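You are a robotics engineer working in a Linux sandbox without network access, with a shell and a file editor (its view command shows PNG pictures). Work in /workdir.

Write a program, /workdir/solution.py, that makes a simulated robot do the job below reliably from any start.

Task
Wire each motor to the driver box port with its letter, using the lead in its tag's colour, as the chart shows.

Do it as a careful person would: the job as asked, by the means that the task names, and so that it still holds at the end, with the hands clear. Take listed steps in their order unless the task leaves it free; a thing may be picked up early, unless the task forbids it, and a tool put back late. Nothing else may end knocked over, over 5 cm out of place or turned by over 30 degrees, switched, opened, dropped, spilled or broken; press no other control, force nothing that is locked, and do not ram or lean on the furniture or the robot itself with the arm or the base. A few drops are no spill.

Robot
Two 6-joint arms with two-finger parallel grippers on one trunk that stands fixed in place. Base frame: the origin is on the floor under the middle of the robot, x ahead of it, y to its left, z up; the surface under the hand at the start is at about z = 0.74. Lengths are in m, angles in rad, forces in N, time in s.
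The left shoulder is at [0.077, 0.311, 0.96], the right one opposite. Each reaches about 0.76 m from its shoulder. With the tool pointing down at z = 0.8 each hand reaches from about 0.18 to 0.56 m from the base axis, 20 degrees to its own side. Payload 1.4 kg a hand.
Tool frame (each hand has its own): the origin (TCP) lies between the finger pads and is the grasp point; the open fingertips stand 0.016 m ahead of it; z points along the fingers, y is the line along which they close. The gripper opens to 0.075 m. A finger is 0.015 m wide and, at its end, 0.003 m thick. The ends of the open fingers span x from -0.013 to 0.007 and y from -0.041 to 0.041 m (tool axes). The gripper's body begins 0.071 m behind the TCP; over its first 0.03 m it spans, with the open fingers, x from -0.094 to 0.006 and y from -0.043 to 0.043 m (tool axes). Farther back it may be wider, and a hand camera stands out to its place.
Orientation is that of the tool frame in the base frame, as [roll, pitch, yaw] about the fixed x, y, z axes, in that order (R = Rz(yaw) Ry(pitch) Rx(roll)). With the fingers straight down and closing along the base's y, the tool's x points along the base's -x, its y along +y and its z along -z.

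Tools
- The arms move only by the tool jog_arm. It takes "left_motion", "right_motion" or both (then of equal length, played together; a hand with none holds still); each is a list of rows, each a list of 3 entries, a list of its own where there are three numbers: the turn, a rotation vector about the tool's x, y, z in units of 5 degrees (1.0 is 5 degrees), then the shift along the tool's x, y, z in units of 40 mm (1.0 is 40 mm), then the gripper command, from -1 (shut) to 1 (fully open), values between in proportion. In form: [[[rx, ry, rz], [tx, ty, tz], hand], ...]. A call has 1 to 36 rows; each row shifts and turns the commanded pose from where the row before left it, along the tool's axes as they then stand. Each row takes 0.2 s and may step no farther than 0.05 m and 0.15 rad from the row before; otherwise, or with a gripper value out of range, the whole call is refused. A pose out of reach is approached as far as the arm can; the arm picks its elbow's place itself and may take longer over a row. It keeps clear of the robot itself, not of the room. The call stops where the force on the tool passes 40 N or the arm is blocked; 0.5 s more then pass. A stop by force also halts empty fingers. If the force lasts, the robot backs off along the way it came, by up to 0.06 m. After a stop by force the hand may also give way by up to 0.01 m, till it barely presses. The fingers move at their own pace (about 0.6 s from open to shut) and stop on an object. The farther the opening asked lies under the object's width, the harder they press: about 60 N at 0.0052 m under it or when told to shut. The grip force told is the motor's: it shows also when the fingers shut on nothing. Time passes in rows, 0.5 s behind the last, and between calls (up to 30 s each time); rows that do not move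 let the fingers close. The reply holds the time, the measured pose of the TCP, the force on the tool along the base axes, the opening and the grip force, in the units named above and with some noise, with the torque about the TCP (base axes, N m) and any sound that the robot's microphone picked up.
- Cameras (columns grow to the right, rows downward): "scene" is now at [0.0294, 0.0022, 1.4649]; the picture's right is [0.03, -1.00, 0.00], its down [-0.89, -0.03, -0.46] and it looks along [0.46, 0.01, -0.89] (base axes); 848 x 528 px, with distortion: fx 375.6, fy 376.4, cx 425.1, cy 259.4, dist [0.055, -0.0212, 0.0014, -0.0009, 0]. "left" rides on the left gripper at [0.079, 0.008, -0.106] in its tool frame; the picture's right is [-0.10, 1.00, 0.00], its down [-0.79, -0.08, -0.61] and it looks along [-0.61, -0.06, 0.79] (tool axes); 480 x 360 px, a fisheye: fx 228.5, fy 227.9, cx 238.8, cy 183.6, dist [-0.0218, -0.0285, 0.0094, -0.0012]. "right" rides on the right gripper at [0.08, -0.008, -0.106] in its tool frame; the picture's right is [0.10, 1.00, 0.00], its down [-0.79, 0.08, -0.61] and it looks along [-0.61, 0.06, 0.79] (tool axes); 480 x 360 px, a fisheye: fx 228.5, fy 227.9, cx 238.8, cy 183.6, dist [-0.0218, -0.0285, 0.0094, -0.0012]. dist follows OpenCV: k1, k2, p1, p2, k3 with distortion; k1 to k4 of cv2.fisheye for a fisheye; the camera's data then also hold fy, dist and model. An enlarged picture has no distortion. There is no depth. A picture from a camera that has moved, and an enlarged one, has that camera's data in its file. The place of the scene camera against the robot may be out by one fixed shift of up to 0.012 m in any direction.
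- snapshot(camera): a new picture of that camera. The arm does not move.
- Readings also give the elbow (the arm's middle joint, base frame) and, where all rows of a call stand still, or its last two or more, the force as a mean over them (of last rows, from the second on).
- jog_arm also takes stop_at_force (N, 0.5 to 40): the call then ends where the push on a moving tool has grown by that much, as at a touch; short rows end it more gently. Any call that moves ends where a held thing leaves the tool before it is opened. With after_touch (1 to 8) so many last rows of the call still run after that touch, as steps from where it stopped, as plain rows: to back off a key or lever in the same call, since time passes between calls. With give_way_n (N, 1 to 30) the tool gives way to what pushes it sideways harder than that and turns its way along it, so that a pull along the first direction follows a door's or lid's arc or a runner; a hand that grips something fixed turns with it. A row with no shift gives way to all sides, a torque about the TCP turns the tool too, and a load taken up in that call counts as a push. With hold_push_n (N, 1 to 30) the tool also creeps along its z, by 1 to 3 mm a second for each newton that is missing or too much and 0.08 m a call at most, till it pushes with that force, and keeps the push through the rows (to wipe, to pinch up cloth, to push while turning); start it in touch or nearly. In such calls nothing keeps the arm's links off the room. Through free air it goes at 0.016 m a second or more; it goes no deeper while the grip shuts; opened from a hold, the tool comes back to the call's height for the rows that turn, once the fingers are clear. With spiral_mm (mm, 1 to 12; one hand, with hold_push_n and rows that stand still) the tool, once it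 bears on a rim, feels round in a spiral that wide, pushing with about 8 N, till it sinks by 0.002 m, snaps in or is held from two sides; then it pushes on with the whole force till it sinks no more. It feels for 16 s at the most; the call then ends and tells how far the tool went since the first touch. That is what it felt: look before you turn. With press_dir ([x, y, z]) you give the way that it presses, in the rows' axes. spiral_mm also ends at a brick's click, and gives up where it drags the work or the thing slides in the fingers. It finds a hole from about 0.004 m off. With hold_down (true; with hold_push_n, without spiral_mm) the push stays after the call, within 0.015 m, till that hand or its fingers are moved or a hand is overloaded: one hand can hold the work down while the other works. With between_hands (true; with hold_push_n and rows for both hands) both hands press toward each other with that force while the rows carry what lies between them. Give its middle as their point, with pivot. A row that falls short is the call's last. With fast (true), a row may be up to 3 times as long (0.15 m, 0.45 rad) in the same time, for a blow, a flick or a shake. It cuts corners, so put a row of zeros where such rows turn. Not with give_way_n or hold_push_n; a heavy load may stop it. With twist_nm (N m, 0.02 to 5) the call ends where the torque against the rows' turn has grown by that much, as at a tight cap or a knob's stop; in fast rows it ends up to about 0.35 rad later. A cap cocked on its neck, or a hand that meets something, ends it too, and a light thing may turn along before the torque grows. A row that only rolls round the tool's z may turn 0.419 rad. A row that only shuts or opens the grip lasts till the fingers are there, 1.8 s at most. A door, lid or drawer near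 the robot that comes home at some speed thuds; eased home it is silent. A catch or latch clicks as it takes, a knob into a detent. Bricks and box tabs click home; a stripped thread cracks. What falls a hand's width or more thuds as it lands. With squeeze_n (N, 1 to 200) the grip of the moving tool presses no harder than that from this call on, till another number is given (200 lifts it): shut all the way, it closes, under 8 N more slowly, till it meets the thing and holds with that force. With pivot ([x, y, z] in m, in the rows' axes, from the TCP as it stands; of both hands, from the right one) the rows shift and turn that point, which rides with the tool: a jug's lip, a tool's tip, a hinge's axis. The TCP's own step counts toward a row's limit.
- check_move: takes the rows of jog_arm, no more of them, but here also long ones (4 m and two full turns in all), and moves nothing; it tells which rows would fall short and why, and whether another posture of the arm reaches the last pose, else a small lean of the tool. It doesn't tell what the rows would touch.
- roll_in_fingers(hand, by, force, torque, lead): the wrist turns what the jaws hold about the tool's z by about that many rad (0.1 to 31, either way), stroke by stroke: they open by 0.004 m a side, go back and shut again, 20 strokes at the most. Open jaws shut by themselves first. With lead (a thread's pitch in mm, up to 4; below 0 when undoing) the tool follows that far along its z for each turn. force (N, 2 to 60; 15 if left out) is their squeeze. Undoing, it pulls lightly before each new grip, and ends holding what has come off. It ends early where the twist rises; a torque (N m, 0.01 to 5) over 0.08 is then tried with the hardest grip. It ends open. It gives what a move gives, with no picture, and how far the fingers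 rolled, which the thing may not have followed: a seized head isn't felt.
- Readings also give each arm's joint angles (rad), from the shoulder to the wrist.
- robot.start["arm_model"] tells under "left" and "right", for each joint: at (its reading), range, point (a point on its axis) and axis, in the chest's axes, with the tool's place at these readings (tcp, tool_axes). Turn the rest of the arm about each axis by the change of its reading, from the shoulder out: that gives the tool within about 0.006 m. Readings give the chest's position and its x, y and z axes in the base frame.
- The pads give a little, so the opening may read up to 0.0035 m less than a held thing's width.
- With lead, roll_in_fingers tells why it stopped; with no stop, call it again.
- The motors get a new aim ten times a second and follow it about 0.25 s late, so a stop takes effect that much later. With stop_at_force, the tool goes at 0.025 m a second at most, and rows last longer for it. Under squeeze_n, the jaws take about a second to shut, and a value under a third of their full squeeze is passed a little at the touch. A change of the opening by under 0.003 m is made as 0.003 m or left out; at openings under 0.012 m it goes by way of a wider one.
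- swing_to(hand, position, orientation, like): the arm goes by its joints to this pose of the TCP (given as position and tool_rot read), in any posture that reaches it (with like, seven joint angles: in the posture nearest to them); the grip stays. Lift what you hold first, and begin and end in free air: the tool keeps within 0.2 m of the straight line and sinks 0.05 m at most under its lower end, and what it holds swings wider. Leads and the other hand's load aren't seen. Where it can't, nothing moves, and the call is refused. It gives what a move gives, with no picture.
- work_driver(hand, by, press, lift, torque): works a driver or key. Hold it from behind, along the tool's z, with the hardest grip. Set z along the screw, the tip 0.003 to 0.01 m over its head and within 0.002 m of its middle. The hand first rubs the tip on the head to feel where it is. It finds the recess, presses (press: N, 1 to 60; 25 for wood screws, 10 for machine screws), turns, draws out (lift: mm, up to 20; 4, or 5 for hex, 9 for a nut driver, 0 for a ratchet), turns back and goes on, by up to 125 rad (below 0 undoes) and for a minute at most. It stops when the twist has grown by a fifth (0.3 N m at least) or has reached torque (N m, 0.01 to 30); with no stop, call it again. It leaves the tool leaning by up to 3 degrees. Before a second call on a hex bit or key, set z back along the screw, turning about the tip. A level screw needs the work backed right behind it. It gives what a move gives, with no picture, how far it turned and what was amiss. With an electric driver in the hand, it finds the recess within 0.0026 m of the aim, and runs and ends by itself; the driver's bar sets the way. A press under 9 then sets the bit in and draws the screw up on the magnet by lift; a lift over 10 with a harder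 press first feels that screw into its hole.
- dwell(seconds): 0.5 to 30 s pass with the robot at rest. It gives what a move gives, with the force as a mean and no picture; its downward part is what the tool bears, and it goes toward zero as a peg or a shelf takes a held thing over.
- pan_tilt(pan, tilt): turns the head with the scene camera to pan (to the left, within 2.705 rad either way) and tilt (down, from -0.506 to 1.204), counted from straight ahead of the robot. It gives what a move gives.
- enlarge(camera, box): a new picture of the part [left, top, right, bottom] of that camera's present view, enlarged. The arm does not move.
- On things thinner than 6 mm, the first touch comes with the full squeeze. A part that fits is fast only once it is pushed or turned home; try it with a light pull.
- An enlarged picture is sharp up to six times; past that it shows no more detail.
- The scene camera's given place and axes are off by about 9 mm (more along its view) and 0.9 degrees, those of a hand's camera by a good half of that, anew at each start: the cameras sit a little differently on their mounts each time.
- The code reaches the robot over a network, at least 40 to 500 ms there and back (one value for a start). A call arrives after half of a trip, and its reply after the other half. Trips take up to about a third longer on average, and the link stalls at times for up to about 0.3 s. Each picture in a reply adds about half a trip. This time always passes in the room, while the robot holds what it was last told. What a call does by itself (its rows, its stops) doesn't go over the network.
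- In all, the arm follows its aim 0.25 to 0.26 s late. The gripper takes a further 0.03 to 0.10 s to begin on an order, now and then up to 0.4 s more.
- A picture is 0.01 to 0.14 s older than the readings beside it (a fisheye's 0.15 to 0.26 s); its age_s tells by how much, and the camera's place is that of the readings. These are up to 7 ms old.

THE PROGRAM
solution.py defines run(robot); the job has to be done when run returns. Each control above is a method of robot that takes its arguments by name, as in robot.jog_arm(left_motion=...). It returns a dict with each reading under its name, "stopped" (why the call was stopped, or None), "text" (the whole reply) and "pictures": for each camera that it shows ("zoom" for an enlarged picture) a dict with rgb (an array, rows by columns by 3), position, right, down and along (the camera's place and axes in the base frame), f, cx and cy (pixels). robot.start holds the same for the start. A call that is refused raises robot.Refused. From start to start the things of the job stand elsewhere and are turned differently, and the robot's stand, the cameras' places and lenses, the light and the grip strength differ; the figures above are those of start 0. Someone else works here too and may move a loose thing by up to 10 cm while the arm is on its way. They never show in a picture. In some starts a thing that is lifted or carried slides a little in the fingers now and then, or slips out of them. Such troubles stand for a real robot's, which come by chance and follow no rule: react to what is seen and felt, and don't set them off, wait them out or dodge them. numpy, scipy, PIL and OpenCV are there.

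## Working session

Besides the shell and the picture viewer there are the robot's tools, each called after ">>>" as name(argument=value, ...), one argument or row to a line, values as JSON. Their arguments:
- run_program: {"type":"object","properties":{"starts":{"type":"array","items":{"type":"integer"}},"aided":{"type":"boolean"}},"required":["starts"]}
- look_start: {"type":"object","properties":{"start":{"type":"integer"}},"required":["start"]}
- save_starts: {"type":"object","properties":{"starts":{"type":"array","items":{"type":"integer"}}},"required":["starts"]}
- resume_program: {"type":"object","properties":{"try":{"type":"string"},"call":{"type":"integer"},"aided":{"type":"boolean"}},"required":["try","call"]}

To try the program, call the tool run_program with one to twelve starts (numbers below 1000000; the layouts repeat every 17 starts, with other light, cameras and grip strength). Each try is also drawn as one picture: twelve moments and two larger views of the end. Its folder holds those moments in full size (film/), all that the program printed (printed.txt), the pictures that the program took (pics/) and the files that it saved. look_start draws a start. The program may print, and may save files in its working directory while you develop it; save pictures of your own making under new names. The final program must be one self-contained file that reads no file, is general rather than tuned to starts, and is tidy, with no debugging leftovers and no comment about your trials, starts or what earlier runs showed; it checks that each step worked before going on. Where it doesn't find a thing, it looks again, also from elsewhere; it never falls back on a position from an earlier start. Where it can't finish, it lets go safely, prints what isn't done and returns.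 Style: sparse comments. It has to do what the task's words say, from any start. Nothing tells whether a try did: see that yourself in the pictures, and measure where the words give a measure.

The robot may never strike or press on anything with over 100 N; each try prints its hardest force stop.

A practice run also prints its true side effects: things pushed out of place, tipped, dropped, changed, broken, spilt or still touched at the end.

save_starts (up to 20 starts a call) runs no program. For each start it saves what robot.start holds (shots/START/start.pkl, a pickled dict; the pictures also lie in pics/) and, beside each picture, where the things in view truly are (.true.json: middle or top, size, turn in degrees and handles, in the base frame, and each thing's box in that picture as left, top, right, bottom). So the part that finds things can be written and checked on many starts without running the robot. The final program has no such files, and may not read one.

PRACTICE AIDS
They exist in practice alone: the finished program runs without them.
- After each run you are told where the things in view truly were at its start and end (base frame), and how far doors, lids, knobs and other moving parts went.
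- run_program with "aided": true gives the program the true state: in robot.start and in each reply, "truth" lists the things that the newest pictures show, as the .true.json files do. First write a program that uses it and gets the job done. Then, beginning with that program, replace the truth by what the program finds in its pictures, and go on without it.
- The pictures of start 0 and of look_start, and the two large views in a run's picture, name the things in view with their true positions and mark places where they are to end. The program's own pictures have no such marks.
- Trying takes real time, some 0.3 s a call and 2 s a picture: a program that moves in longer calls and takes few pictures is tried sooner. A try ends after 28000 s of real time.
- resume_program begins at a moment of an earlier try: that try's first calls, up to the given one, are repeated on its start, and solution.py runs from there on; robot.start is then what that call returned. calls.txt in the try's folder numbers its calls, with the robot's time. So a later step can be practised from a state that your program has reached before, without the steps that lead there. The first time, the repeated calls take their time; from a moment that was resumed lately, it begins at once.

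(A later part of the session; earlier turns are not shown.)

View /workdir/runs/034_start418/film.png

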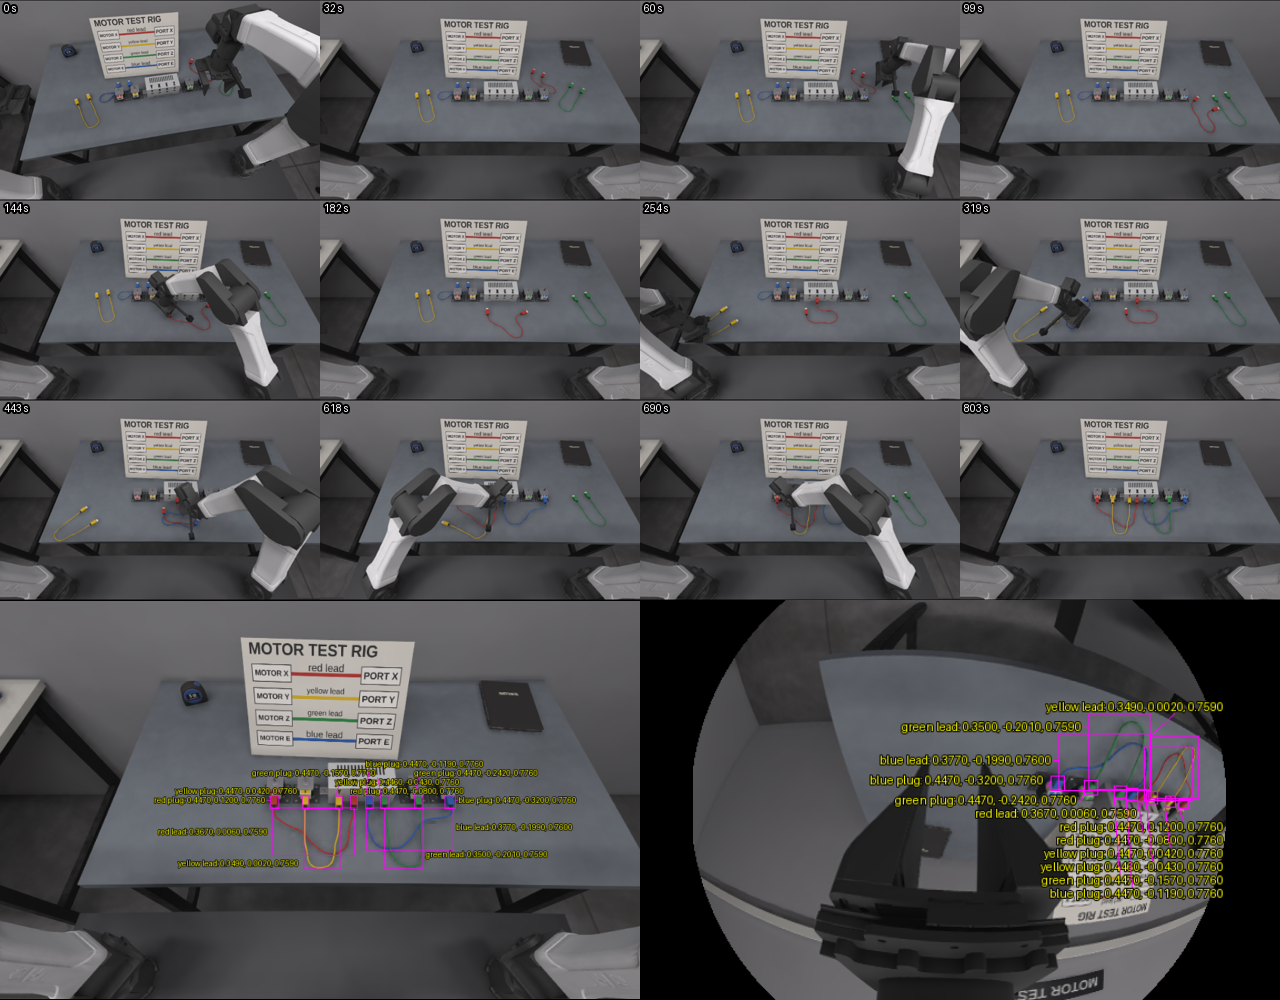

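>>> run_program(
  starts=[420,421,422,423,424,1710,2556,3415,5116,6810,8502,17008],
)

```text
start 420: the program ran to its end; ended at 383 s after 383 calls; force stops 0; side effects: none; picture: runs/035_start420/film.png
truly, at the start (base frame, m): red lead middle [0.491, -0.299, 0.743]; red plug middle [0.596, -0.307, 0.746], turned -116.0 degrees; red plug middle [0.57, -0.361, 0.746], turned -116.0 degrees; yellow lead middle [0.277, 0.458, 0.743]; yellow plug middle [0.38, 0.455, 0.746], turned -109.0 degrees; yellow plug middle [0.361, 0.398, 0.746], turned -109.0 degrees; green lead middle [0.32, -0.417, 0.743]; green plug middle [0.399, -0.483, 0.746], turned -113.0 degrees; green plug middle [0.422, -0.428, 0.746], turned -113.0 degrees; blue lead middle [0.581, 0.28, 0.743]; blue plug middle [0.675, 0.236, 0.746], turned -98.0 degrees; blue plug middle [0.683, 0.296, 0.746], turned -98.0 degrees
truly, at the end (base frame, m): red lead middle [0.362, 0.118, 0.759]; red plug middle [0.447, 0.22, 0.776], turned -90.0 degrees; red plug middle [0.447, 0.02, 0.776], turned -93.0 degrees; yellow lead middle [0.35, 0.099, 0.759]; yellow plug middle [0.447, 0.142, 0.776], turned -90.0 degrees; yellow plug middle [0.447, 0.057, 0.776], turned -90.0 degrees; green lead middle [0.35, -0.1, 0.758]; green plug middle [0.447, -0.142, 0.776], turned -90.0 degrees; green plug middle [0.447, -0.057, 0.775], turned -90.0 degrees; blue lead middle [0.362, -0.12, 0.758]; blue plug middle [0.447, -0.22, 0.776], turned -90.0 degrees; blue plug middle [0.447, -0.019, 0.776], turned -90.0 degrees

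start 421: the program ran to its end; ended at 406 s after 399 calls; force stops 0; side effects: none; picture: runs/035_start421/film.png
truly, at the start (base frame, m): red lead middle [0.447, -0.259, 0.744]; red plug middle [0.554, -0.269, 0.746], turned -120.0 degrees; red plug middle [0.523, -0.321, 0.746], turned -120.0 degrees; yellow lead middle [0.373, 0.372, 0.743]; yellow plug middle [0.476, 0.377, 0.746], turned -104.0 degrees; yellow plug middle [0.461, 0.319, 0.746], turned -104.0 degrees; green lead middle [0.425, -0.487, 0.743]; green plug middle [0.526, -0.465, 0.746], turned -61.0 degrees; green plug middle [0.497, -0.413, 0.746], turned -61.0 degrees; blue lead middle [0.591, 0.332, 0.743]; blue plug middle [0.683, 0.283, 0.746], turned -101.0 degrees; blue plug middle [0.695, 0.342, 0.746], turned -101.0 degrees
truly, at the end (base frame, m): red lead middle [0.362, 0.11, 0.76]; red plug middle [0.446, 0.219, 0.776], turned -86.0 degrees; red plug middle [0.447, 0.019, 0.776], turned -90.0 degrees; yellow lead middle [0.35, 0.099, 0.759]; yellow plug middle [0.447, 0.142, 0.776], turned -90.0 degrees; yellow plug middle [0.447, 0.057, 0.776], turned -91.0 degrees; green lead middle [0.35, -0.1, 0.759]; green plug middle [0.447, -0.142, 0.776], turned -90.0 degrees; green plug middle [0.447, -0.057, 0.776], turned -90.0 degrees; blue lead middle [0.362, -0.119, 0.759]; blue plug middle [0.447, -0.22, 0.776], turned -90.0 degrees; blue plug middle [0.447, -0.019, 0.776], turned -90.0 degrees

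start 422: the program ran to its end; ended at 443 s after 364 calls; force stops 0; side effects: none; picture: runs/035_start422/film.png
truly, at the start (base frame, m): red lead middle [0.467, -0.358, 0.743]; red plug middle [0.544, -0.335, 0.746], turned -62.0 degrees; red plug middle [0.572, -0.388, 0.746], turned -62.0 degrees; yellow lead middle [0.449, 0.45, 0.743]; yellow plug middle [0.552, 0.44, 0.746], turned -113.0 degrees; yellow plug middle [0.529, 0.384, 0.746], turned -113.0 degrees; green lead middle [0.318, -0.424, 0.743]; green plug middle [0.421, -0.431, 0.746], turned -77.0 degrees; green plug middle [0.407, -0.372, 0.747], turned -77.0 degrees; blue lead middle [0.585, 0.286, 0.743]; blue plug middle [0.687, 0.269, 0.746], turned -83.0 degrees; blue plug middle [0.679, 0.329, 0.746], turned -83.0 degrees
truly, at the end (base frame, m): red lead middle [0.366, 0.131, 0.759]; red plug middle [0.447, 0.22, 0.776], turned -90.0 degrees; red plug middle [0.447, 0.019, 0.776], turned -90.0 degrees; yellow lead middle [0.35, 0.1, 0.759]; yellow plug middle [0.447, 0.142, 0.776], turned -90.0 degrees; yellow plug middle [0.447, 0.057, 0.776], turned -90.0 degrees; green lead middle [0.35, -0.099, 0.759]; green plug middle [0.447, -0.142, 0.776], turned -90.0 degrees; green plug middle [0.447, -0.057, 0.776], turned -90.0 degrees; blue lead middle [0.362, -0.12, 0.759]; blue plug middle [0.447, -0.22, 0.776], turned -90.0 degrees; blue plug middle [0.447, -0.019, 0.776], turned -90.0 degrees

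start 423: the program ran to its end; ended at 544 s after 443 calls; force stops 0; side effects: none; picture: runs/035_start423/film.png
truly, at the start (base frame, m): red lead middle [0.537, -0.317, 0.744]; red plug middle [0.613, -0.248, 0.746], turned -64.0 degrees; red plug middle [0.639, -0.302, 0.746], turned -64.0 degrees; yellow lead middle [0.436, 0.363, 0.743]; yellow plug middle [0.54, 0.366, 0.746], turned -105.0 degrees; yellow plug middle [0.524, 0.308, 0.746], turned -105.0 degrees; green lead middle [0.485, -0.355, 0.743]; green plug middle [0.586, -0.373, 0.746], turned -83.0 degrees; green plug middle [0.579, -0.313, 0.746], turned -83.0 degrees; blue lead middle [0.566, 0.351, 0.745]; blue plug middle [0.667, 0.321, 0.746], turned -84.0 degrees; blue plug middle [0.66, 0.381, 0.746], turned -84.0 degrees
truly, at the end (base frame, m): red lead middle [0.412, 0.119, 0.759]; red plug middle [0.497, 0.22, 0.776], turned -90.0 degrees; red plug middle [0.497, 0.019, 0.776], turned -91.0 degrees; yellow lead middle [0.4, 0.098, 0.759]; yellow plug middle [0.497, 0.142, 0.776], turned -90.0 degrees; yellow plug middle [0.497, 0.057, 0.776], turned -90.0 degrees; green lead middle [0.4, -0.099, 0.759]; green plug middle [0.497, -0.142, 0.776], turned -90.0 degrees; green plug middle [0.497, -0.057, 0.776], turned -90.0 degrees; blue lead middle [0.412, -0.116, 0.758]; blue plug middle [0.497, -0.22, 0.776], turned -90.0 degrees; blue plug middle [0.497, -0.019, 0.776], turned -90.0 degrees

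start 424: the program ran to its end; ended at 528 s after 504 calls; force stops 0; side effects: none; picture: runs/035_start424/film.png
truly, at the start (base frame, m): red lead middle [0.499, -0.329, 0.744]; red plug middle [0.607, -0.307, 0.746], turned -116.0 degrees; red plug middle [0.58, -0.361, 0.746], turned -116.0 degrees; yellow lead middle [0.362, 0.322, 0.744]; yellow plug middle [0.464, 0.32, 0.746], turned -108.0 degrees; yellow plug middle [0.448, 0.263, 0.747], turned -110.0 degrees; green lead middle [0.485, -0.4, 0.743]; green plug middle [0.559, -0.472, 0.746], turned -118.0 degrees; green plug middle [0.586, -0.419, 0.746], turned -118.0 degrees; blue lead middle [0.431, 0.287, 0.743]; blue plug middle [0.516, 0.229, 0.746], turned -107.0 degrees; blue plug middle [0.535, 0.286, 0.746], turned -108.0 degrees
truly, at the end (base frame, m): red lead middle [0.366, 0.058, 0.759]; red plug middle [0.447, 0.17, 0.776], turned -90.0 degrees; red plug middle [0.447, -0.031, 0.776], turned -90.0 degrees; yellow lead middle [0.35, 0.048, 0.759]; yellow plug middle [0.447, 0.092, 0.776], turned -90.0 degrees; yellow plug middle [0.447, 0.007, 0.776], turned -90.0 degrees; green lead middle [0.35, -0.149, 0.759]; green plug middle [0.447, -0.192, 0.776], turned -90.0 degrees; green plug middle [0.447, -0.107, 0.776], turned -90.0 degrees; blue lead middle [0.361, -0.167, 0.759]; blue plug middle [0.446, -0.269, 0.776], turned -94.0 degrees; blue plug middle [0.447, -0.069, 0.776], turned -90.0 degrees

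start 1710: the program ran to its end; ended at 723 s after 524 calls; force stops 0; side effects: none; picture: runs/035_start1710/film.png
truly, at the start (base frame, m): red lead middle [0.567, -0.348, 0.743]; red plug middle [0.663, -0.306, 0.746], turned -119.0 degrees; red plug middle [0.633, -0.358, 0.746], turned -119.0 degrees; yellow lead middle [0.41, 0.277, 0.743]; yellow plug middle [0.493, 0.341, 0.746], turned -70.0 degrees; yellow plug middle [0.514, 0.284, 0.746], turned -70.0 degrees; green lead middle [0.464, -0.456, 0.743]; green plug middle [0.522, -0.541, 0.746], turned -129.0 degrees; green plug middle [0.56, -0.494, 0.746], turned -129.0 degrees; blue lead middle [0.511, 0.161, 0.744]; blue plug middle [0.563, 0.072, 0.746], turned -88.0 degrees; blue plug middle [0.561, 0.132, 0.746], turned -88.0 degrees; wiring chart middle [0.709, -0.01, 0.873], turned -93.0 degrees
truly, at the end (base frame, m): red lead middle [0.368, 0.005, 0.759]; red plug middle [0.447, 0.12, 0.776], turned -90.0 degrees; red plug middle [0.447, -0.081, 0.776], turned -91.0 degrees; yellow lead middle [0.35, 0.001, 0.759]; yellow plug middle [0.447, 0.042, 0.776], turned -90.0 degrees; yellow plug middle [0.447, -0.043, 0.776], turned -90.0 degrees; green lead middle [0.35, -0.201, 0.758]; green plug middle [0.447, -0.242, 0.776], turned -90.0 degrees; green plug middle [0.447, -0.157, 0.776], turned -90.0 degrees; blue lead middle [0.377, -0.199, 0.76]; blue plug middle [0.447, -0.32, 0.776], turned -90.0 degrees; blue plug middle [0.447, -0.119, 0.776], turned -89.0 degrees

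start 2556: the program ran to its end; ended at 586 s after 417 calls; force stops 0; side effects: none; picture: runs/035_start2556/film.png
truly, at the start (base frame, m): red lead middle [0.512, -0.297, 0.744]; red plug middle [0.609, -0.266, 0.746], turned -89.0 degrees; yellow lead middle [0.446, 0.399, 0.743]; yellow plug middle [0.526, 0.465, 0.746], turned -68.0 degrees; yellow plug middle [0.549, 0.409, 0.746], turned -68.0 degrees; green lead middle [0.484, -0.358, 0.744]; green plug middle [0.556, -0.432, 0.746], turned -119.0 degrees; green plug middle [0.586, -0.379, 0.747], turned -118.0 degrees; blue lead middle [0.558, 0.284, 0.743]; blue plug middle [0.664, 0.265, 0.746], turned -75.0 degrees; blue plug middle [0.649, 0.322, 0.746], turned -75.0 degrees
truly, at the end (base frame, m): red lead middle [0.412, 0.119, 0.759]; red plug middle [0.497, 0.22, 0.776], turned -90.0 degrees; red plug middle [0.497, 0.019, 0.776], turned -91.0 degrees; yellow lead middle [0.4, 0.099, 0.759]; yellow plug middle [0.497, 0.142, 0.776], turned -90.0 degrees; yellow plug middle [0.497, 0.057, 0.776], turned -90.0 degrees; green lead middle [0.4, -0.099, 0.758]; green plug middle [0.497, -0.142, 0.776], turned -90.0 degrees; green plug middle [0.497, -0.057, 0.776], turned -90.0 degrees; blue lead middle [0.412, -0.115, 0.759]; blue plug middle [0.497, -0.22, 0.776], turned -90.0 degrees; blue plug middle [0.497, -0.019, 0.776], turned -90.0 degrees

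start 3415: the program ran to its end; ended at 566 s after 421 calls; force stops 0; side effects: none; picture: runs/035_start3415/film.png
truly, at the start (base frame, m): red lead middle [0.537, -0.317, 0.744]; red plug middle [0.613, -0.248, 0.746], turned -64.0 degrees; red plug middle [0.639, -0.302, 0.746], turned -64.0 degrees; yellow lead middle [0.436, 0.363, 0.743]; yellow plug middle [0.54, 0.366, 0.746], turned -105.0 degrees; yellow plug middle [0.524, 0.308, 0.746], turned -105.0 degrees; green lead middle [0.485, -0.355, 0.743]; green plug middle [0.586, -0.373, 0.746], turned -83.0 degrees; green plug middle [0.579, -0.313, 0.746], turned -83.0 degrees; blue lead middle [0.566, 0.351, 0.745]; blue plug middle [0.667, 0.321, 0.746], turned -84.0 degrees; blue plug middle [0.66, 0.381, 0.746], turned -84.0 degrees
truly, at the end (base frame, m): red lead middle [0.412, 0.119, 0.759]; red plug middle [0.497, 0.22, 0.776], turned -90.0 degrees; red plug middle [0.497, 0.019, 0.776], turned -90.0 degrees; yellow lead middle [0.4, 0.098, 0.759]; yellow plug middle [0.497, 0.142, 0.776], turned -90.0 degrees; yellow plug middle [0.497, 0.057, 0.776], turned -90.0 degrees; green lead middle [0.4, -0.099, 0.759]; green plug middle [0.497, -0.142, 0.776], turned -90.0 degrees; green plug middle [0.497, -0.057, 0.776], turned -90.0 degrees; blue lead middle [0.412, -0.117, 0.758]; blue plug middle [0.497, -0.22, 0.776], turned -90.0 degrees; blue plug middle [0.497, -0.019, 0.776], turned -89.0 degrees

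start 5116: the program ran to its end; ended at 490 s after 462 calls; force stops 0; side effects: none; picture: runs/035_start5116/film.png
truly, at the start (base frame, m): red lead middle [0.499, -0.329, 0.744]; red plug middle [0.607, -0.307, 0.746], turned -116.0 degrees; red plug middle [0.58, -0.361, 0.746], turned -116.0 degrees; yellow lead middle [0.362, 0.322, 0.744]; yellow plug middle [0.464, 0.32, 0.746], turned -108.0 degrees; yellow plug middle [0.448, 0.263, 0.747], turned -110.0 degrees; green lead middle [0.485, -0.4, 0.743]; green plug middle [0.559, -0.472, 0.746], turned -118.0 degrees; green plug middle [0.586, -0.419, 0.746], turned -118.0 degrees; blue lead middle [0.431, 0.287, 0.743]; blue plug middle [0.516, 0.229, 0.746], turned -107.0 degrees; blue plug middle [0.535, 0.286, 0.746], turned -108.0 degrees
truly, at the end (base frame, m): red lead middle [0.365, 0.058, 0.76]; red plug middle [0.446, 0.169, 0.776], turned -89.0 degrees; red plug middle [0.447, -0.031, 0.776], turned -91.0 degrees; yellow lead middle [0.35, 0.049, 0.759]; yellow plug middle [0.447, 0.092, 0.776], turned -90.0 degrees; yellow plug middle [0.447, 0.007, 0.776], turned -90.0 degrees; green lead middle [0.35, -0.148, 0.759]; green plug middle [0.446, -0.192, 0.776], turned -90.0 degrees; green plug middle [0.447, -0.107, 0.776], turned -90.0 degrees; blue lead middle [0.361, -0.173, 0.759]; blue plug middle [0.447, -0.27, 0.776], turned -90.0 degrees; blue plug middle [0.446, -0.071, 0.776], turned -84.0 degrees

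start 6810: the program ran to its end; ended at 624 s after 515 calls; force stops 0; side effects: none; picture: runs/035_start6810/film.png
truly, at the start (base frame, m): red lead middle [0.567, -0.348, 0.743]; red plug middle [0.663, -0.306, 0.746], turned -119.0 degrees; red plug middle [0.633, -0.358, 0.746], turned -119.0 degrees; yellow lead middle [0.41, 0.277, 0.743]; yellow plug middle [0.493, 0.341, 0.746], turned -70.0 degrees; yellow plug middle [0.514, 0.284, 0.746], turned -70.0 degrees; green lead middle [0.464, -0.456, 0.743]; green plug middle [0.522, -0.541, 0.746], turned -129.0 degrees; green plug middle [0.56, -0.494, 0.746], turned -129.0 degrees; blue lead middle [0.511, 0.161, 0.744]; blue plug middle [0.563, 0.072, 0.746], turned -88.0 degrees; blue plug middle [0.561, 0.132, 0.746], turned -88.0 degrees
truly, at the end (base frame, m): red lead middle [0.367, 0.005, 0.759]; red plug middle [0.447, 0.12, 0.776], turned -90.0 degrees; red plug middle [0.447, -0.081, 0.776], turned -91.0 degrees; yellow lead middle [0.35, 0.001, 0.759]; yellow plug middle [0.447, 0.042, 0.776], turned -90.0 degrees; yellow plug middle [0.447, -0.043, 0.776], turned -90.0 degrees; green lead middle [0.35, -0.201, 0.759]; green plug middle [0.447, -0.242, 0.776], turned -90.0 degrees; green plug middle [0.447, -0.157, 0.776], turned -90.0 degrees; blue lead middle [0.376, -0.199, 0.76]; blue plug middle [0.447, -0.32, 0.776], turned -90.0 degrees; blue plug middle [0.447, -0.119, 0.776], turned -90.0 degrees

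start 8502: the program ran to its end; ended at 543 s after 425 calls; force stops 0; side effects: none; picture: runs/035_start8502/film.png
truly, at the start (base frame, m): red lead middle [0.566, -0.311, 0.743]; red plug middle [0.669, -0.287, 0.746], turned -127.0 degrees; red plug middle [0.632, -0.335, 0.746], turned -127.0 degrees; yellow lead middle [0.421, 0.391, 0.743]; yellow plug middle [0.522, 0.414, 0.746], turned -94.0 degrees; yellow plug middle [0.518, 0.354, 0.746], turned -94.0 degrees; green lead middle [0.365, -0.513, 0.743]; green plug middle [0.463, -0.478, 0.746], turned -53.0 degrees; green plug middle [0.427, -0.43, 0.746], turned -53.0 degrees; blue lead middle [0.398, 0.274, 0.743]; blue plug middle [0.497, 0.245, 0.746], turned -89.0 degrees; blue plug middle [0.497, 0.305, 0.746], turned -89.0 degrees
truly, at the end (base frame, m): red lead middle [0.367, 0.056, 0.759]; red plug middle [0.447, 0.17, 0.776], turned -90.0 degrees; red plug middle [0.447, -0.031, 0.776], turned -92.0 degrees; yellow lead middle [0.35, 0.049, 0.759]; yellow plug middle [0.447, 0.092, 0.776], turned -90.0 degrees; yellow plug middle [0.447, 0.007, 0.776], turned -90.0 degrees; green lead middle [0.35, -0.149, 0.759]; green plug middle [0.447, -0.192, 0.776], turned -90.0 degrees; green plug middle [0.447, -0.107, 0.776], turned -90.0 degrees; blue lead middle [0.362, -0.17, 0.759]; blue plug middle [0.447, -0.27, 0.776], turned -90.0 degrees; blue plug middle [0.447, -0.07, 0.776], turned -89.0 degrees
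Trying again: the blue plug is no longer between the fingers

start 17008: the program ran to its end; ended at 501 s after 368 calls; force stops 0; side effects: none; picture: runs/035_start17008/film.png
truly, at the start (base frame, m): red lead middle [0.395, -0.217, 0.743]; red plug middle [0.493, -0.183, 0.746], turned -87.0 degrees; red plug middle [0.496, -0.243, 0.746], turned -87.0 degrees; yellow lead middle [0.443, 0.468, 0.743]; yellow plug middle [0.512, 0.545, 0.746], turned -59.0 degrees; yellow plug middle [0.544, 0.494, 0.746], turned -59.0 degrees; green lead middle [0.357, -0.35, 0.743]; green plug middle [0.452, -0.389, 0.746], turned -95.0 degrees; green plug middle [0.458, -0.329, 0.746], turned -95.0 degrees; blue lead middle [0.583, 0.383, 0.743]; blue plug middle [0.689, 0.382, 0.746], turned -69.0 degrees; blue plug middle [0.667, 0.438, 0.746], turned -69.0 degrees
truly, at the end (base frame, m): red lead middle [0.361, 0.216, 0.759]; red plug middle [0.446, 0.318, 0.776], turned -86.0 degrees; red plug middle [0.447, 0.119, 0.776], turned -90.0 degrees; yellow lead middle [0.35, 0.201, 0.758]; yellow plug middle [0.447, 0.241, 0.776], turned -89.0 degrees; yellow plug middle [0.447, 0.157, 0.776], turned -90.0 degrees; green lead middle [0.35, 0.0, 0.759]; green plug middle [0.447, -0.042, 0.776], turned -90.0 degrees; green plug middle [0.447, 0.043, 0.776], turned -90.0 degrees; blue lead middle [0.362, -0.017, 0.759]; blue plug middle [0.447, -0.12, 0.776], turned -90.0 degrees; blue plug middle [0.447, 0.081, 0.776], turned -90.0 degrees
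```

```bash
cd /workdir && sed -n 420,900p solution.py
```

```text
def top_letter(letter, y):
    return [((5.5 + 0.217 * v) * MM, y - 0.217 * u * MM, BOX[1, 2]) for u, v in GLYPHS[letter]]


class RigModel:
    """The edges of the driver box and the four motors; letters are those over the ports, once known."""

    def __init__(self, letters=""):
        parts = [polygon_edges(slot, UP, pitch=8 * MM) for slot in vent_slots()]
        for y in np.r_[PORT_Y, MOTOR_Y]:
            parts.append(polygon_edges(upright_rectangle(0, y, SOCKET_Z, 6.57 * MM, 3.56 * MM), FRONT))
        for y, side in itertools.product(PORT_Y, (-1, 1)):
            rim = upright_rectangle(0.6 * MM, y, 35.9 * MM, (10.38 + 0.58 * side) * MM, (7.46 + 0.58 * side) * MM)
            parts.append(polygon_edges(rim, FRONT, dark_inside=side > 0, pitch=3.7 * MM))
        for y in LABEL_STROKES + 0.75 * MM:
            parts.append(line_edges((0.8 * MM, y, 5 * MM), (0.8 * MM, y, 11.5 * MM), (0, -1, 0), FRONT))
        for y, letter in zip(PORT_Y, letters):
            front = [(0.3 * MM, y - 0.191 * u * MM, (49.9 + 0.191 * v) * MM) for u, v in GLYPHS[letter]]
            parts.append(polygon_edges(front, FRONT, pitch=2.5 * MM))
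            parts.append(polygon_edges(top_letter(letter, y), UP, pitch=4 * MM))
        for y in MOTOR_Y:
            parts.append(polygon_edges(level_rectangle(0.9 * MM, 11.1 * MM, y, 11.8 * MM, TAG_Z), UP, pitch=3 * MM))
            for x, side in itertools.product((9.75 * MM, 51.4 * MM), (-1, 1)):
                parts.append(ring_edges(np.array([x, y + side * 27.05 * MM, 4.55 * MM]), UP, 3.8 * MM, 8))
        self.fixed = Edges.join(parts)

    def __call__(self, eye):
        parts = [self.fixed, outline_edges(*BOX, 2 * MM, eye, pitch=8 * MM)]
        for y in MOTOR_Y:
            parts.append(outline_edges(*at_y(SOCKET_BLOCK, y), 0.8 * MM, eye, pitch=2.5 * MM))
            parts.append(outline_edges(*at_y(MOTOR_PLATE, y), 0.5 * MM, eye, dark_inside=True, pitch=6 * MM))
        edges = Edges.join(parts)
        return [(edges.pick(~hidden_by(RIG_SOLIDS, edges.points, eye, 1.1 * MM)), "white")]


class PlugModel:
    def __init__(self, colour):
        self.colour = colour

    def __call__(self, eye):
        spacing = dict(pitch=1.2 * MM, trim=0.3 * MM)
        body = outline_edges(*PLUG_BODY, 1.4 * MM, eye, **spacing)
        root, tail = np.array([-13 * MM, 0, 0]), np.array([-21 * MM, 0, 0])
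        tail_end = np.array([(-40, -3.2, -3.2), (-13.5, 3.2, 3.2)]) * MM
        parts = [body.pick(~hidden_by([tail_end], body.points, eye, 0))]
        if unit(eye - root) @ FRONT > 0.35:
            ring = ring_edges(root, FRONT, 3.95 * MM, 24)
            ring = ring.pick(ring.dark @ unit(eye * (0, 1, 1)) > 0)
            ring.dark *= -1
            side = unit(np.cross(FRONT, eye))
            flanks = Edges.join([line_edges(root + out * 3.95 * MM, tail + out * 2.9 * MM, -out, **spacing)
                                 for out in (-side, side)])
            sight = flanks.points - eye
            behind = flanks.points + sight * (root[0] - flanks.points[:, :1]) / sight[:, :1]
            parts += [ring, flanks.pick(np.all(np.abs(behind[:, 1:]) < PLUG_BODY[1, 1:] - MM, 1))]
        nose = outline_edges(*PLUG_NOSE, 0.2 * MM, eye, **spacing)
        nose = nose.pick(~hidden_by([PLUG_BODY], nose.points, eye, -0.4 * MM))
        return [(Edges.join(parts), self.colour), (nose, "white")]


def finger_edges(opening):
    parts = []
    for side in (-1, 1):
        def point(x, out, z):
            return np.array([x * MM, side * (opening / 2 + out * MM), z * MM])
        parts.append(line_edges(point(6, 2.85, 13), point(6.9, 6.75, -10), (0, -side, 0), pitch=MM))
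        parts.append(line_edges(point(5.5, 0.3, 14.8), point(5.5, 2, 14.8), (0, 0, -1), pitch=0.15 * MM, trim=0))
        parts.append(line_edges(point(-9, 0, 13.3), point(-15, 0, 6.6), (0, side, 0), pitch=MM))
    return Edges.join(parts)


def hand_hulls(opening):
    """Convex pieces that together enclose the fingers and the gripper's body, in the tool frame."""
    tip = [(7, 0, 16), (7, 3, 16), (-8, 0, 16), (-8, 3, 16), (7, 0, -14), (7, 8, -14), (-35, 0, -14), (-35, 8, -14)]
    base = tip[4:] + [(9, 0, -71), (9, 24, -71), (9, 26, -45), (-75, 0, -50), (-100, 0, -71), (-100, 24, -71)]
    hulls = [(np.array(part) * MM + (0, opening / 2, 0)) * (1, side, 1) for part in (tip, base) for side in (-1, 1)]
    return hulls + [grid((-0.1, 0.012), (-0.05, 0.05), (-0.11, -0.066))]


def block(view, hull, margin):
    """Marks the part of the view that a convex body covers."""
    pairs = np.array(list(itertools.combinations(hull, 2)))
    points = np.concatenate([pairs[:, 0] + share * (pairs[:, 1] - pairs[:, 0]) for share in (0, 0.33, 0.67, 1)])
    outline = cv2.convexHull(np.clip(view.project(points), -5000, 5000).astype(np.int32))
    cv2.fillConvexPoly(view.blocked, outline, 1.0)
    width = 2 * margin * view.focal[0] / norm(np.mean(hull, 0) - view.eye) + 2
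    cv2.polylines(view.blocked, [outline], True, 1.0, int(round(width)))


def corners(box):
    return grid(*np.transpose(box))


class Patch:
    """The pixels around a place where a plug may be, for judging poses by the colours they predict."""

    def __init__(self, view, colour, centre):
        self.eye = view.eye
        across = unit(np.cross(centre - view.eye, view.camera[:3, 1]))
        steps = np.arange(-30, 30.1, 1.2) * MM
        points = centre + grid(steps, steps) @ [across, np.cross(unit(centre - view.eye), across)]
        pixels = view.project(points)
        self.rays, self.seen = unit(points - view.eye), view.sees(pixels, 0)
        tint, rgb = sample(view.tint(colour), pixels), sample(view.rgb, pixels)
        pale = np.clip((rgb.min(1) / GREY - 1.0) / 0.3, 0, 1)
        dark = np.clip((0.8 - rgb.max(1) / GREY) / 0.25, 0, 1)
        self.votes = (2 * np.c_[tint, pale, dark, tint] - 1) * (1, 1.5, 1.5, 0.7) * self.seen[:, None]

    def match(self, plug):
        """The sum of the votes for a plug in that pose, and the share of its pixels that agree."""
        parts = [PLUG_BODY, PLUG_NOSE, PLUG_CONE, PLUG_TAIL]
        hits = ray_hits(parts, apply(inverse(plug), self.eye), self.rays @ plug[:3, :3])
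        covered = np.isfinite(hits.min(1)) & self.seen
        votes = self.votes[covered, hits[covered].argmin(1)]
        return float(votes.sum()), float(np.sum(votes > 0) / max(len(votes), 40))


def on_level(view, pixels, z):
    rays = view.rays(pixels)
    return view.eye + rays * ((z - view.eye[2]) / np.minimum(rays[:, 2], -0.02))[:, None]


def thick_spots(view, colour, z):
    """The middles, at height z, of the patches of a colour that are too thick to be cable."""
    mask = ((view.tint(colour) > 0.5) & (view.blocked < 0.01)).astype(np.uint8)
    if not len(rows):
        return np.zeros((0, 3))
    pixels = np.c_[columns, rows]
    size = norm(on_level(view, pixels, z) - view.eye) / view.focal[0]
    width = 2 * int(4.5 * MM / np.median(size)) + 1
    bridged = cv2.morphologyEx(mask, cv2.MORPH_CLOSE, np.ones((width, width), np.uint8)) & (view.blocked > 0.01)
    filled = cv2.morphologyEx(mask | bridged, cv2.MORPH_CLOSE, np.ones((3, 3), np.uint8))
    cores = np.zeros_like(mask)
    cores[rows, columns] = (cv2.distanceTransform(filled, cv2.DIST_L2, 5)[rows, columns] - 0.5) * size > 3.7 * MM
    cores = cv2.morphologyEx(cores, cv2.MORPH_CLOSE, np.ones((width, width), np.uint8)) & (cores | bridged)
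    _, labels, stats, _ = cv2.connectedComponentsWithStats(cores)
    middles = []
    for label in np.argsort(-stats[1:, cv2.CC_STAT_AREA])[:8] + 1:
        core = np.argwhere(labels == label)[:, ::-1]
        middles.append(core.mean(0))
        along = (core - core.mean(0)) @ np.linalg.svd(core - core.mean(0), full_matrices=False)[2][0]
        if np.ptp(along) * norm(on_level(view, core[:1], z) - view.eye) > 0.025 * view.focal[0]:  # two plugs that touch
            middles += [core[along > 0].mean(0), core[along < 0].mean(0)]
    return on_level(view, np.array(middles), z) if middles else np.zeros((0, 3))


def fit_plug(view, colour, guesses, leeway):
    """Refines the guesses that match best; returns the best fit, with its match as agreement."""
    patch = Patch(view, colour, guesses[0][:3, 3])
    model, fits = PlugModel(colour), []
    for guess in sorted(guesses, key=lambda plug: -patch.match(plug)[0])[:3]:
        across = unit(np.cross(guess[:3, 3] - view.eye, UP))
        steps = np.arange(-5, 5.1, 0.7) * MM
        shifts = grid(steps, steps) @ [across, np.cross(UP, across)]
        guess = best_shift(view, model(apply(inverse(guess), view.eye)), guess, shifts, 0.7 * MM)
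        fit = fit_model(view, model, guess, leeway)
        fit.votes, fit.agreement = patch.match(fit.frame)
        fits.append(fit)
    return max(fits, key=lambda fit: fit.votes * (0.5 + fit.share))


def lying_poses(middle, table_z):
    """A plug flat on the table, on its broad or its narrow side, in every direction."""
    return [flat(*middle[:2], table_z + height, yaw) @ pose(turn([roll, 0, 0]))
            for roll, height in ((0, PLUG_BODY[1, 2]), (np.pi / 2, PLUG_BODY[1, 1]))
            for yaw in np.radians(np.arange(0, 360, 12))]


def find_plugs(view, colour, table_z, leeway):
    """The plugs of a colour that lie on the table, the surest first."""
    spots = thick_spots(view, colour, table_z + PLUG_BODY[1, 2])
    fits = [fit_plug(view, colour, lying_poses(spot, table_z), leeway) for spot in spots]
    found = []
    for fit in sorted(fits, key=lambda fit: -fit.agreement - fit.share):
        if fit.agreement > 0.75 and fit.share > 0.5 and all(gap(fit.frame, other.frame)[0] > 0.011 for other in found):
            found.append(fit)
    return found


def plug_near(view, colour, expected):
    """The plug that lies about as expected, though it may be propped up by its cable; or None."""
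    middle = expected[:3, 3]
    spots = view.eye + unit(thick_spots(view, colour, middle[2]) - view.eye) * norm(middle - view.eye)
    tilts = [pose(Rotation.from_euler("xyz", angles, degrees=True).as_matrix())
             for angles in grid((-25, 0, 25), (-12, 0, 12, 24), (-12, 0, 12))]
    found = []
    for spot in sorted(spots[norm(spots - middle) < 0.036], key=lambda spot: norm(spot - middle))[:3]:
        level = flat(*spot, heading(expected))
        found.append(fit_plug(view, colour, [level], [0.01] * 3 + [0.08, 0.08, 0.2]))
        if found[-1].share < 0.85 or found[-1].agreement < 0.88:
            found.append(fit_plug(view, colour, [level @ tilt for tilt in tilts], [0.01] * 3 + [0.2] * 3))
    return max((fit for fit in found if fit.share > 0.55 and fit.agreement > 0.7), default=None,
               key=lambda fit: fit.share + fit.agreement - np.dot(gap(fit.frame, expected), (5, 0.2)))


def coloured_points(view, colour, z):
    """Where the view shows a colour, if that lies at height z; about one point in each square millimetre."""
    rows, columns = np.nonzero((view.tint(colour) > 0.5) & (view.blocked < 0.01))
    if not len(rows):
        return np.zeros((0, 3))
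    points = on_level(view, np.c_[columns, rows], z)
    return points[np.unique(np.round(points[:, :2] / MM), axis=0, return_index=True)[1]]


def pieces(points, link=4.5 * MM, least=15):
    """The connected groups of more than so many points."""
    if not len(points):
        return []
    tree = cKDTree(points)
    groups = connected_components(tree.sparse_distance_matrix(tree, link))[1]
    return [points[groups == group] for group in np.flatnonzero(np.bincount(groups) > least)]


def without_specks(points):
    """Drops small lone groups, as come up where two other colours meet."""
    return np.concatenate(pieces(points, 5 * MM, 70) + [points[:0]])


def distances(points, others):
    """How far each point lies from the nearest of others, seen from above."""
    points = np.asarray(points, float)
    if not len(others):
        return np.full(points.shape[:-1], np.inf)
    return cKDTree(np.asarray(others)[:, :2]).query(points[..., :2])[0]


def farthest(points, others):
    return points[np.argmax(distances(points, others))]


def underpasses(points, over):
    """The places where a cable is broken in the picture because another lies across it."""
    found = []
    for pair in itertools.combinations(pieces(points), 2):
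        ends = np.array([piece[np.argmin(distances(piece, rest))] for piece, rest in (pair, pair[::-1])])
        place = ends.mean(0)
        if norm(ends[0] - ends[1]) < 0.022 and distances(place, over) < 3.5 * MM:
            across = over[distances(over, [place]) < 0.01]
            if norm(across.mean(0) - place) < 4 * MM:
                found.append(place)
    return found


def depths(points, outline):
    """How far each point lies inside the convex hull of outline, seen from above; below 0 outside."""
    sides = ConvexHull(outline[:, :2], qhull_options="QJ").equations
    return -(points[:, :2] @ sides[:, :2].T + sides[:, 2]).max(1)


def strands(points):
    """Frames on the cable's middle line, with x along it, wherever the points form one thin line."""
    if not len(points):
        return []
    tree, found = cKDTree(points), []
    for seed in points[np.unique(np.round(points[:, :2] / (5 * MM)), axis=0, return_index=True)[1]]:
        near = points[tree.query_ball_point(seed, 9 * MM)]
        if len(near) < 18:
            continue
        spread, axes = np.linalg.eigh(np.cov(near[:, :2].T))
        if spread[0] < (2.1 * MM) ** 2 and spread[1] > (4 * MM) ** 2:
            found.append(flat(*near.mean(0), np.arctan2(axes[1, 1], axes[0, 1])))
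    return found


def pixel_box(view, points):
    pixels = view.project(points)
    low = np.clip(pixels.min(0), 0, view.size - 12)
    high = np.clip(pixels.max(0), low + 12, view.size)
    return [int(round(value)) for value in (*low, *high)]


def top_view(view, image, frame, xs, ys, z):
    """The picture as it would lie on a level plane of frame; rows run along x, columns along y."""
    points = apply(frame, grid(xs, ys, [z]))
    return sample(image, view.project(points).reshape(len(xs), len(ys), 2))


def box_candidates(view, table_z):
    """Places where the picture looks like the lid of the driver box, best first."""
    cell = 2 * MM
    fine = np.ones((320, 680), np.float32)
    for shape in vent_slots() + [top_letter("X", y) for y in PORT_Y]:
        cv2.fillPoly(fine, [np.round((np.array(shape)[:, 1::-1] - BOX[0, 1::-1]) / cell * 8).astype(np.int32)], 0.0)
    lid = cv2.GaussianBlur(cv2.resize(fine, (85, 40), interpolation=cv2.INTER_AREA), (0, 0), 1.1)[1:-1, 1:-1]
    xs, ys = np.arange(0.2, 0.9, cell), np.arange(-0.6, 0.6, cell)
    found = []
    for yaw in np.radians(np.arange(-30, 31, 3)):
        frame = flat(0, 0, table_z, yaw)
        level = top_view(view, view.layer("grey"), frame, xs, ys, BOX[1, 2])
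        match = cv2.matchTemplate(level, lid, cv2.TM_CCOEFF_NORMED)
        row, column = np.unravel_index(np.argmax(match), match.shape)
        shift = (xs[row] - 1.5 * cell - BOX[0, 0], ys[column] - 1.5 * cell - BOX[0, 1], 0)
        found.append((float(match[row, column]), frame @ pose(at=shift)))
    return [frame for _, frame in sorted(found, key=lambda item: -item[0])]


def letter_scores(view, rig, near, height, y, z):
    """How much a letter that lies flat on the rig looks like each known one (either way of contrast)."""
    us, vs = np.linspace(-0.48, 0.48, 41), np.linspace(-0.09, 1.09, 50)
    patch = top_view(view, view.rgb, rig, near + height * vs, y - height * us, z)
    ground = np.median(patch[8:-8, [1, 2, 3, -4, -3, -2]].reshape(-1, 3), 0)
    ink = norm(patch - ground).astype(np.float32)
    scores = {}
    for letter, outline in GLYPHS.items():
        glyph = np.zeros((42, 31), np.float32)
        cv2.fillPoly(glyph, [np.round((np.array(outline) * 0.415 + (15, 0)) * 16).astype(np.int32)], 1.0, shift=4)
        scores[letter] = float(cv2.matchTemplate(ink, cv2.GaussianBlur(glyph, (0, 0), 1.3), cv2.TM_CCOEFF_NORMED).max())
    return scores, ground


def best_order(scores, names):
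    return max(itertools.permutations(names), key=lambda order: sum(row[name] for row, name in zip(scores, order)))


def read_labels(view, rig):
    """The ports' letters, and the letter and colour of each motor's tag, from left to right."""
    ports = [letter_scores(view, rig, 5.5 * MM, 21.7 * MM, y, BOX[1, 2])[0] for y in PORT_Y]
    tags = [letter_scores(view, rig, 1.4 * MM, 9.3 * MM, y, TAG_Z) for y in MOTOR_Y]
    tints = [{colour: colour_strength(ground, colour) / ground.max() for colour in COLOURS} for _, ground in tags]
    return best_order(ports, GLYPHS), best_order([scores for scores, _ in tags], GLYPHS), best_order(tints, COLOURS)


JOINTS = [0, 1, 3, 4, 5, 6]
STIFFNESS = np.array([80.0, 80.0, 80.0, 10.0, 10.0, 10.0])  # N m per rad
DOWNWARD = np.diag([-1.0, 1.0, -1.0])


class Setback(Exception):
    """A step did not go as planned, so the scene has to be looked at anew."""


def leaning(yaw, lean):
    """The tool pointing down and forward by lean, with its camera behind it."""
    return turn([0, 0, yaw]) @ turn([0, -lean, 0]) @ DOWNWARD


def lifted(frame, height):
    return pose(at=(0, 0, height)) @ frame


def between(start, end, share):
    rot = start[:3, :3] @ turn(share * turn_of(start[:3, :3].T @ end[:3, :3]))
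    return pose(rot, start[:3, 3] + share * (end[:3, 3] - start[:3, 3]))


def gap(start, end):
    return norm(end[:3, 3] - start[:3, 3]), norm(turn_of(start[:3, :3].T @ end[:3, :3]))


class Arm:
    def __init__(self, start, side):
        model = start["arm_model"][side]
        chest = pose(np.array(start["chest axes"]).T, start["chest position"])
        self.home = np.array(model["at"])[JOINTS]
        self.limits = np.array(model["range"])[JOINTS]
        self.points = apply(chest, np.array(model["point"])[JOINTS])
        self.axes = unit(np.array(model["axis"])[JOINTS] @ chest[:3, :3].T)
        self.tool = chest @ pose(turn(turn_of(np.array(model["tool_axes"]).T)), model["tcp"])

    def forward(self, angles):
        frame, points, axes = np.eye(4), [], []
        for point, axis, rot in zip(self.points, self.axes, turn(self.axes * (angles - self.home)[:, None])):
            points.append(apply(frame, point))
            axes.append(frame[:3, :3] @ axis)
            frame = frame @ pose(rot, point - rot @ point)
        return frame @ self.tool, np.array(points), np.array(axes)

    def solve(self, target, angles=None):
        """Joint angles for a tool pose, or None where it is out of reach."""
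        if angles is None:
            toward = target[:2, 3] - self.points[0, :2]
            swing = np.arctan2(toward[1], toward[0]) * self.axes[0, 2]
            angles = np.array([swing, 0.6, 1.8, 0.4, 1.57, 0.0])
        for _ in range(25):
            frame, points, axes = self.forward(angles)
            miss = np.r_[target[:3, 3] - frame[:3, 3], 0.3 * turn_of(target[:3, :3] @ frame[:3, :3].T)]
            if norm(miss) < 2e-5:
                return angles
            jacobian = np.r_[np.cross(axes, frame[:3, 3] - points).T, 0.3 * axes.T]
            change = jacobian.T @ np.linalg.solve(jacobian @ jacobian.T + 1e-5 * np.eye(6), miss)
            angles = np.clip(angles + change * min(1.0, 0.6 / np.abs(change).max()), *self.limits.T)
        return None

    def ease(self, target):
        """How far (rad) the pose keeps from the joints' ends and a stretched elbow; below 0 out of reach."""
        angles = self.solve(target)
        if angles is None:
            return -1.0
        room = np.minimum(angles - self.limits[:, 0], self.limits[:, 1] - angles)
        return float(min(3 * room.min(), angles[2] - 0.35))


class Hand:
    """One arm. Poses given to it are true ones; its readings are off by offset and skew."""

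    def __init__(self, robot, side):
        self.robot, self.side = robot, side
        self.sign = 1 if side == "left" else -1
        self.arm = Arm(robot.start, side)
        self.read(robot.start)
        self.aim = self.sensed.copy()
        self.order = min(self.opening, FULL_OPENING)
        self.camera = inverse(self.sensed) @ camera_pose(robot.start["pictures"][side])
        self.offset, self.skew, self.lag = np.zeros(3), np.eye(3), np.zeros(3)
        self.held, self.strayed = None, False
        self.rest = pose(leaning(0, 0.3), (0.2, self.sign * 0.53, 1.0))
        self.gate = pose(leaning(0, 0.2), (0.37, self.sign * 0.33, 0.94))
        self.lens = View(robot.start["pictures"][side])

    def read(self, reply):
        self.reply = reply
        rot = Rotation.from_euler("xyz", reply[self.side + "_tool_rot"]).as_matrix()
        self.sensed = pose(rot, reply[self.side + "_position"])
        self.opening = reply[self.side + "_gripper_width"]

    @property
    def tool(self):
        return pose(self.sensed[:3, :3] @ self.skew, self.sensed[:3, 3] + self.offset)

    def as_read(self, tool):
        return pose(tool[:3, :3] @ self.skew.T, tool[:3, 3] - self.offset)

    def learn(self, tool):
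        """Takes in the tool's true pose as a picture showed it."""
        self.skew = self.sensed[:3, :3].T @ tool[:3, :3]
        self.offset = tool[:3, 3] - self.sensed[:3, 3]

    def rows(self, aims):
        grip = float(np.clip(2 * self.order / FULL_OPENING - 1, -1, 1))
        steps = [inverse(start) @ end for start, end in zip([self.aim] + aims, aims)]
        rows = [[(turn_of(step[:3, :3]) / np.radians(5)).tolist(), (step[:3, 3] / 0.04).tolist(), grip]
                for step in steps]
        return {self.side + "_motion": rows}

    def jog(self, aims, may_stop=False):
        """Plays a row for each aim, or several where one would be too long; returns what was heard."""
        steps, heard = [], ""
        for start, aim in zip([self.aim] + aims, aims):
            count = max(1, int(np.ceil(np.max(np.divide(gap(start, aim), (0.049, 0.145))))))
            steps += [between(start, aim, (i + 1) / count) for i in range(count)]
        for first in range(0, len(steps), 36):
            batch = steps[first:first + 36]
            reply = self.robot.jog_arm(**self.rows(batch))
            self.read(reply)
            self.aim, heard = batch[-1], heard + str(reply.get("heard", ""))
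            if reply["stopped"] or "out of reach" in reply["text"]:
                self.read(self.robot.dwell(seconds=0.6))
                self.aim, self.lag, self.strayed = self.sensed, np.zeros(3), True
                if may_stop:
                    break
                raise Setback(f"the {self.side} arm did not get there: {reply['stopped'] or 'out of reach'}")
        return heard

    def round_body(self, tool):
        """The stops between the hand's rest and a pose that keep the arm off the trunk."""
        return [self.gate] if self.sign * tool[1, 3] < 0.3 else []

    def could_go(self, *tools):
        """Asks the robot whether the hand can go from rest through these poses and back."""
        stops = (*self.round_body(tools[0]), *tools, *self.round_body(tools[-1]), self.rest)
        aims = [self.as_read(tool) for tool in stops]
        try:
            return "fall short" not in self.robot.check_move(**self.rows(aims))["text"]
        except self.robot.Refused:
            return False

    def park(self):
        if gap(self.sensed, self.rest)[0] > 0.05:
            with suppress(Setback):
                raised = lifted(self.tool, max(0.0, TABLE_Z + 0.1 - self.tool[2, 3]))
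                self.move(raised, *self.round_body(self.tool), self.rest)
        if self.strayed:
            self.read(self.robot.swing_to(hand=self.side, position=self.rest[:3, 3].tolist(),
                                          orientation=Rotation.from_matrix(self.rest[:3, :3]).as_euler("xyz").tolist(),
                                          like=np.insert(self.arm.solve(self.rest), 2, 0).tolist()))
            self.strayed = bool(self.reply["stopped"])
            self.aim = self.sensed if self.strayed else self.rest
```

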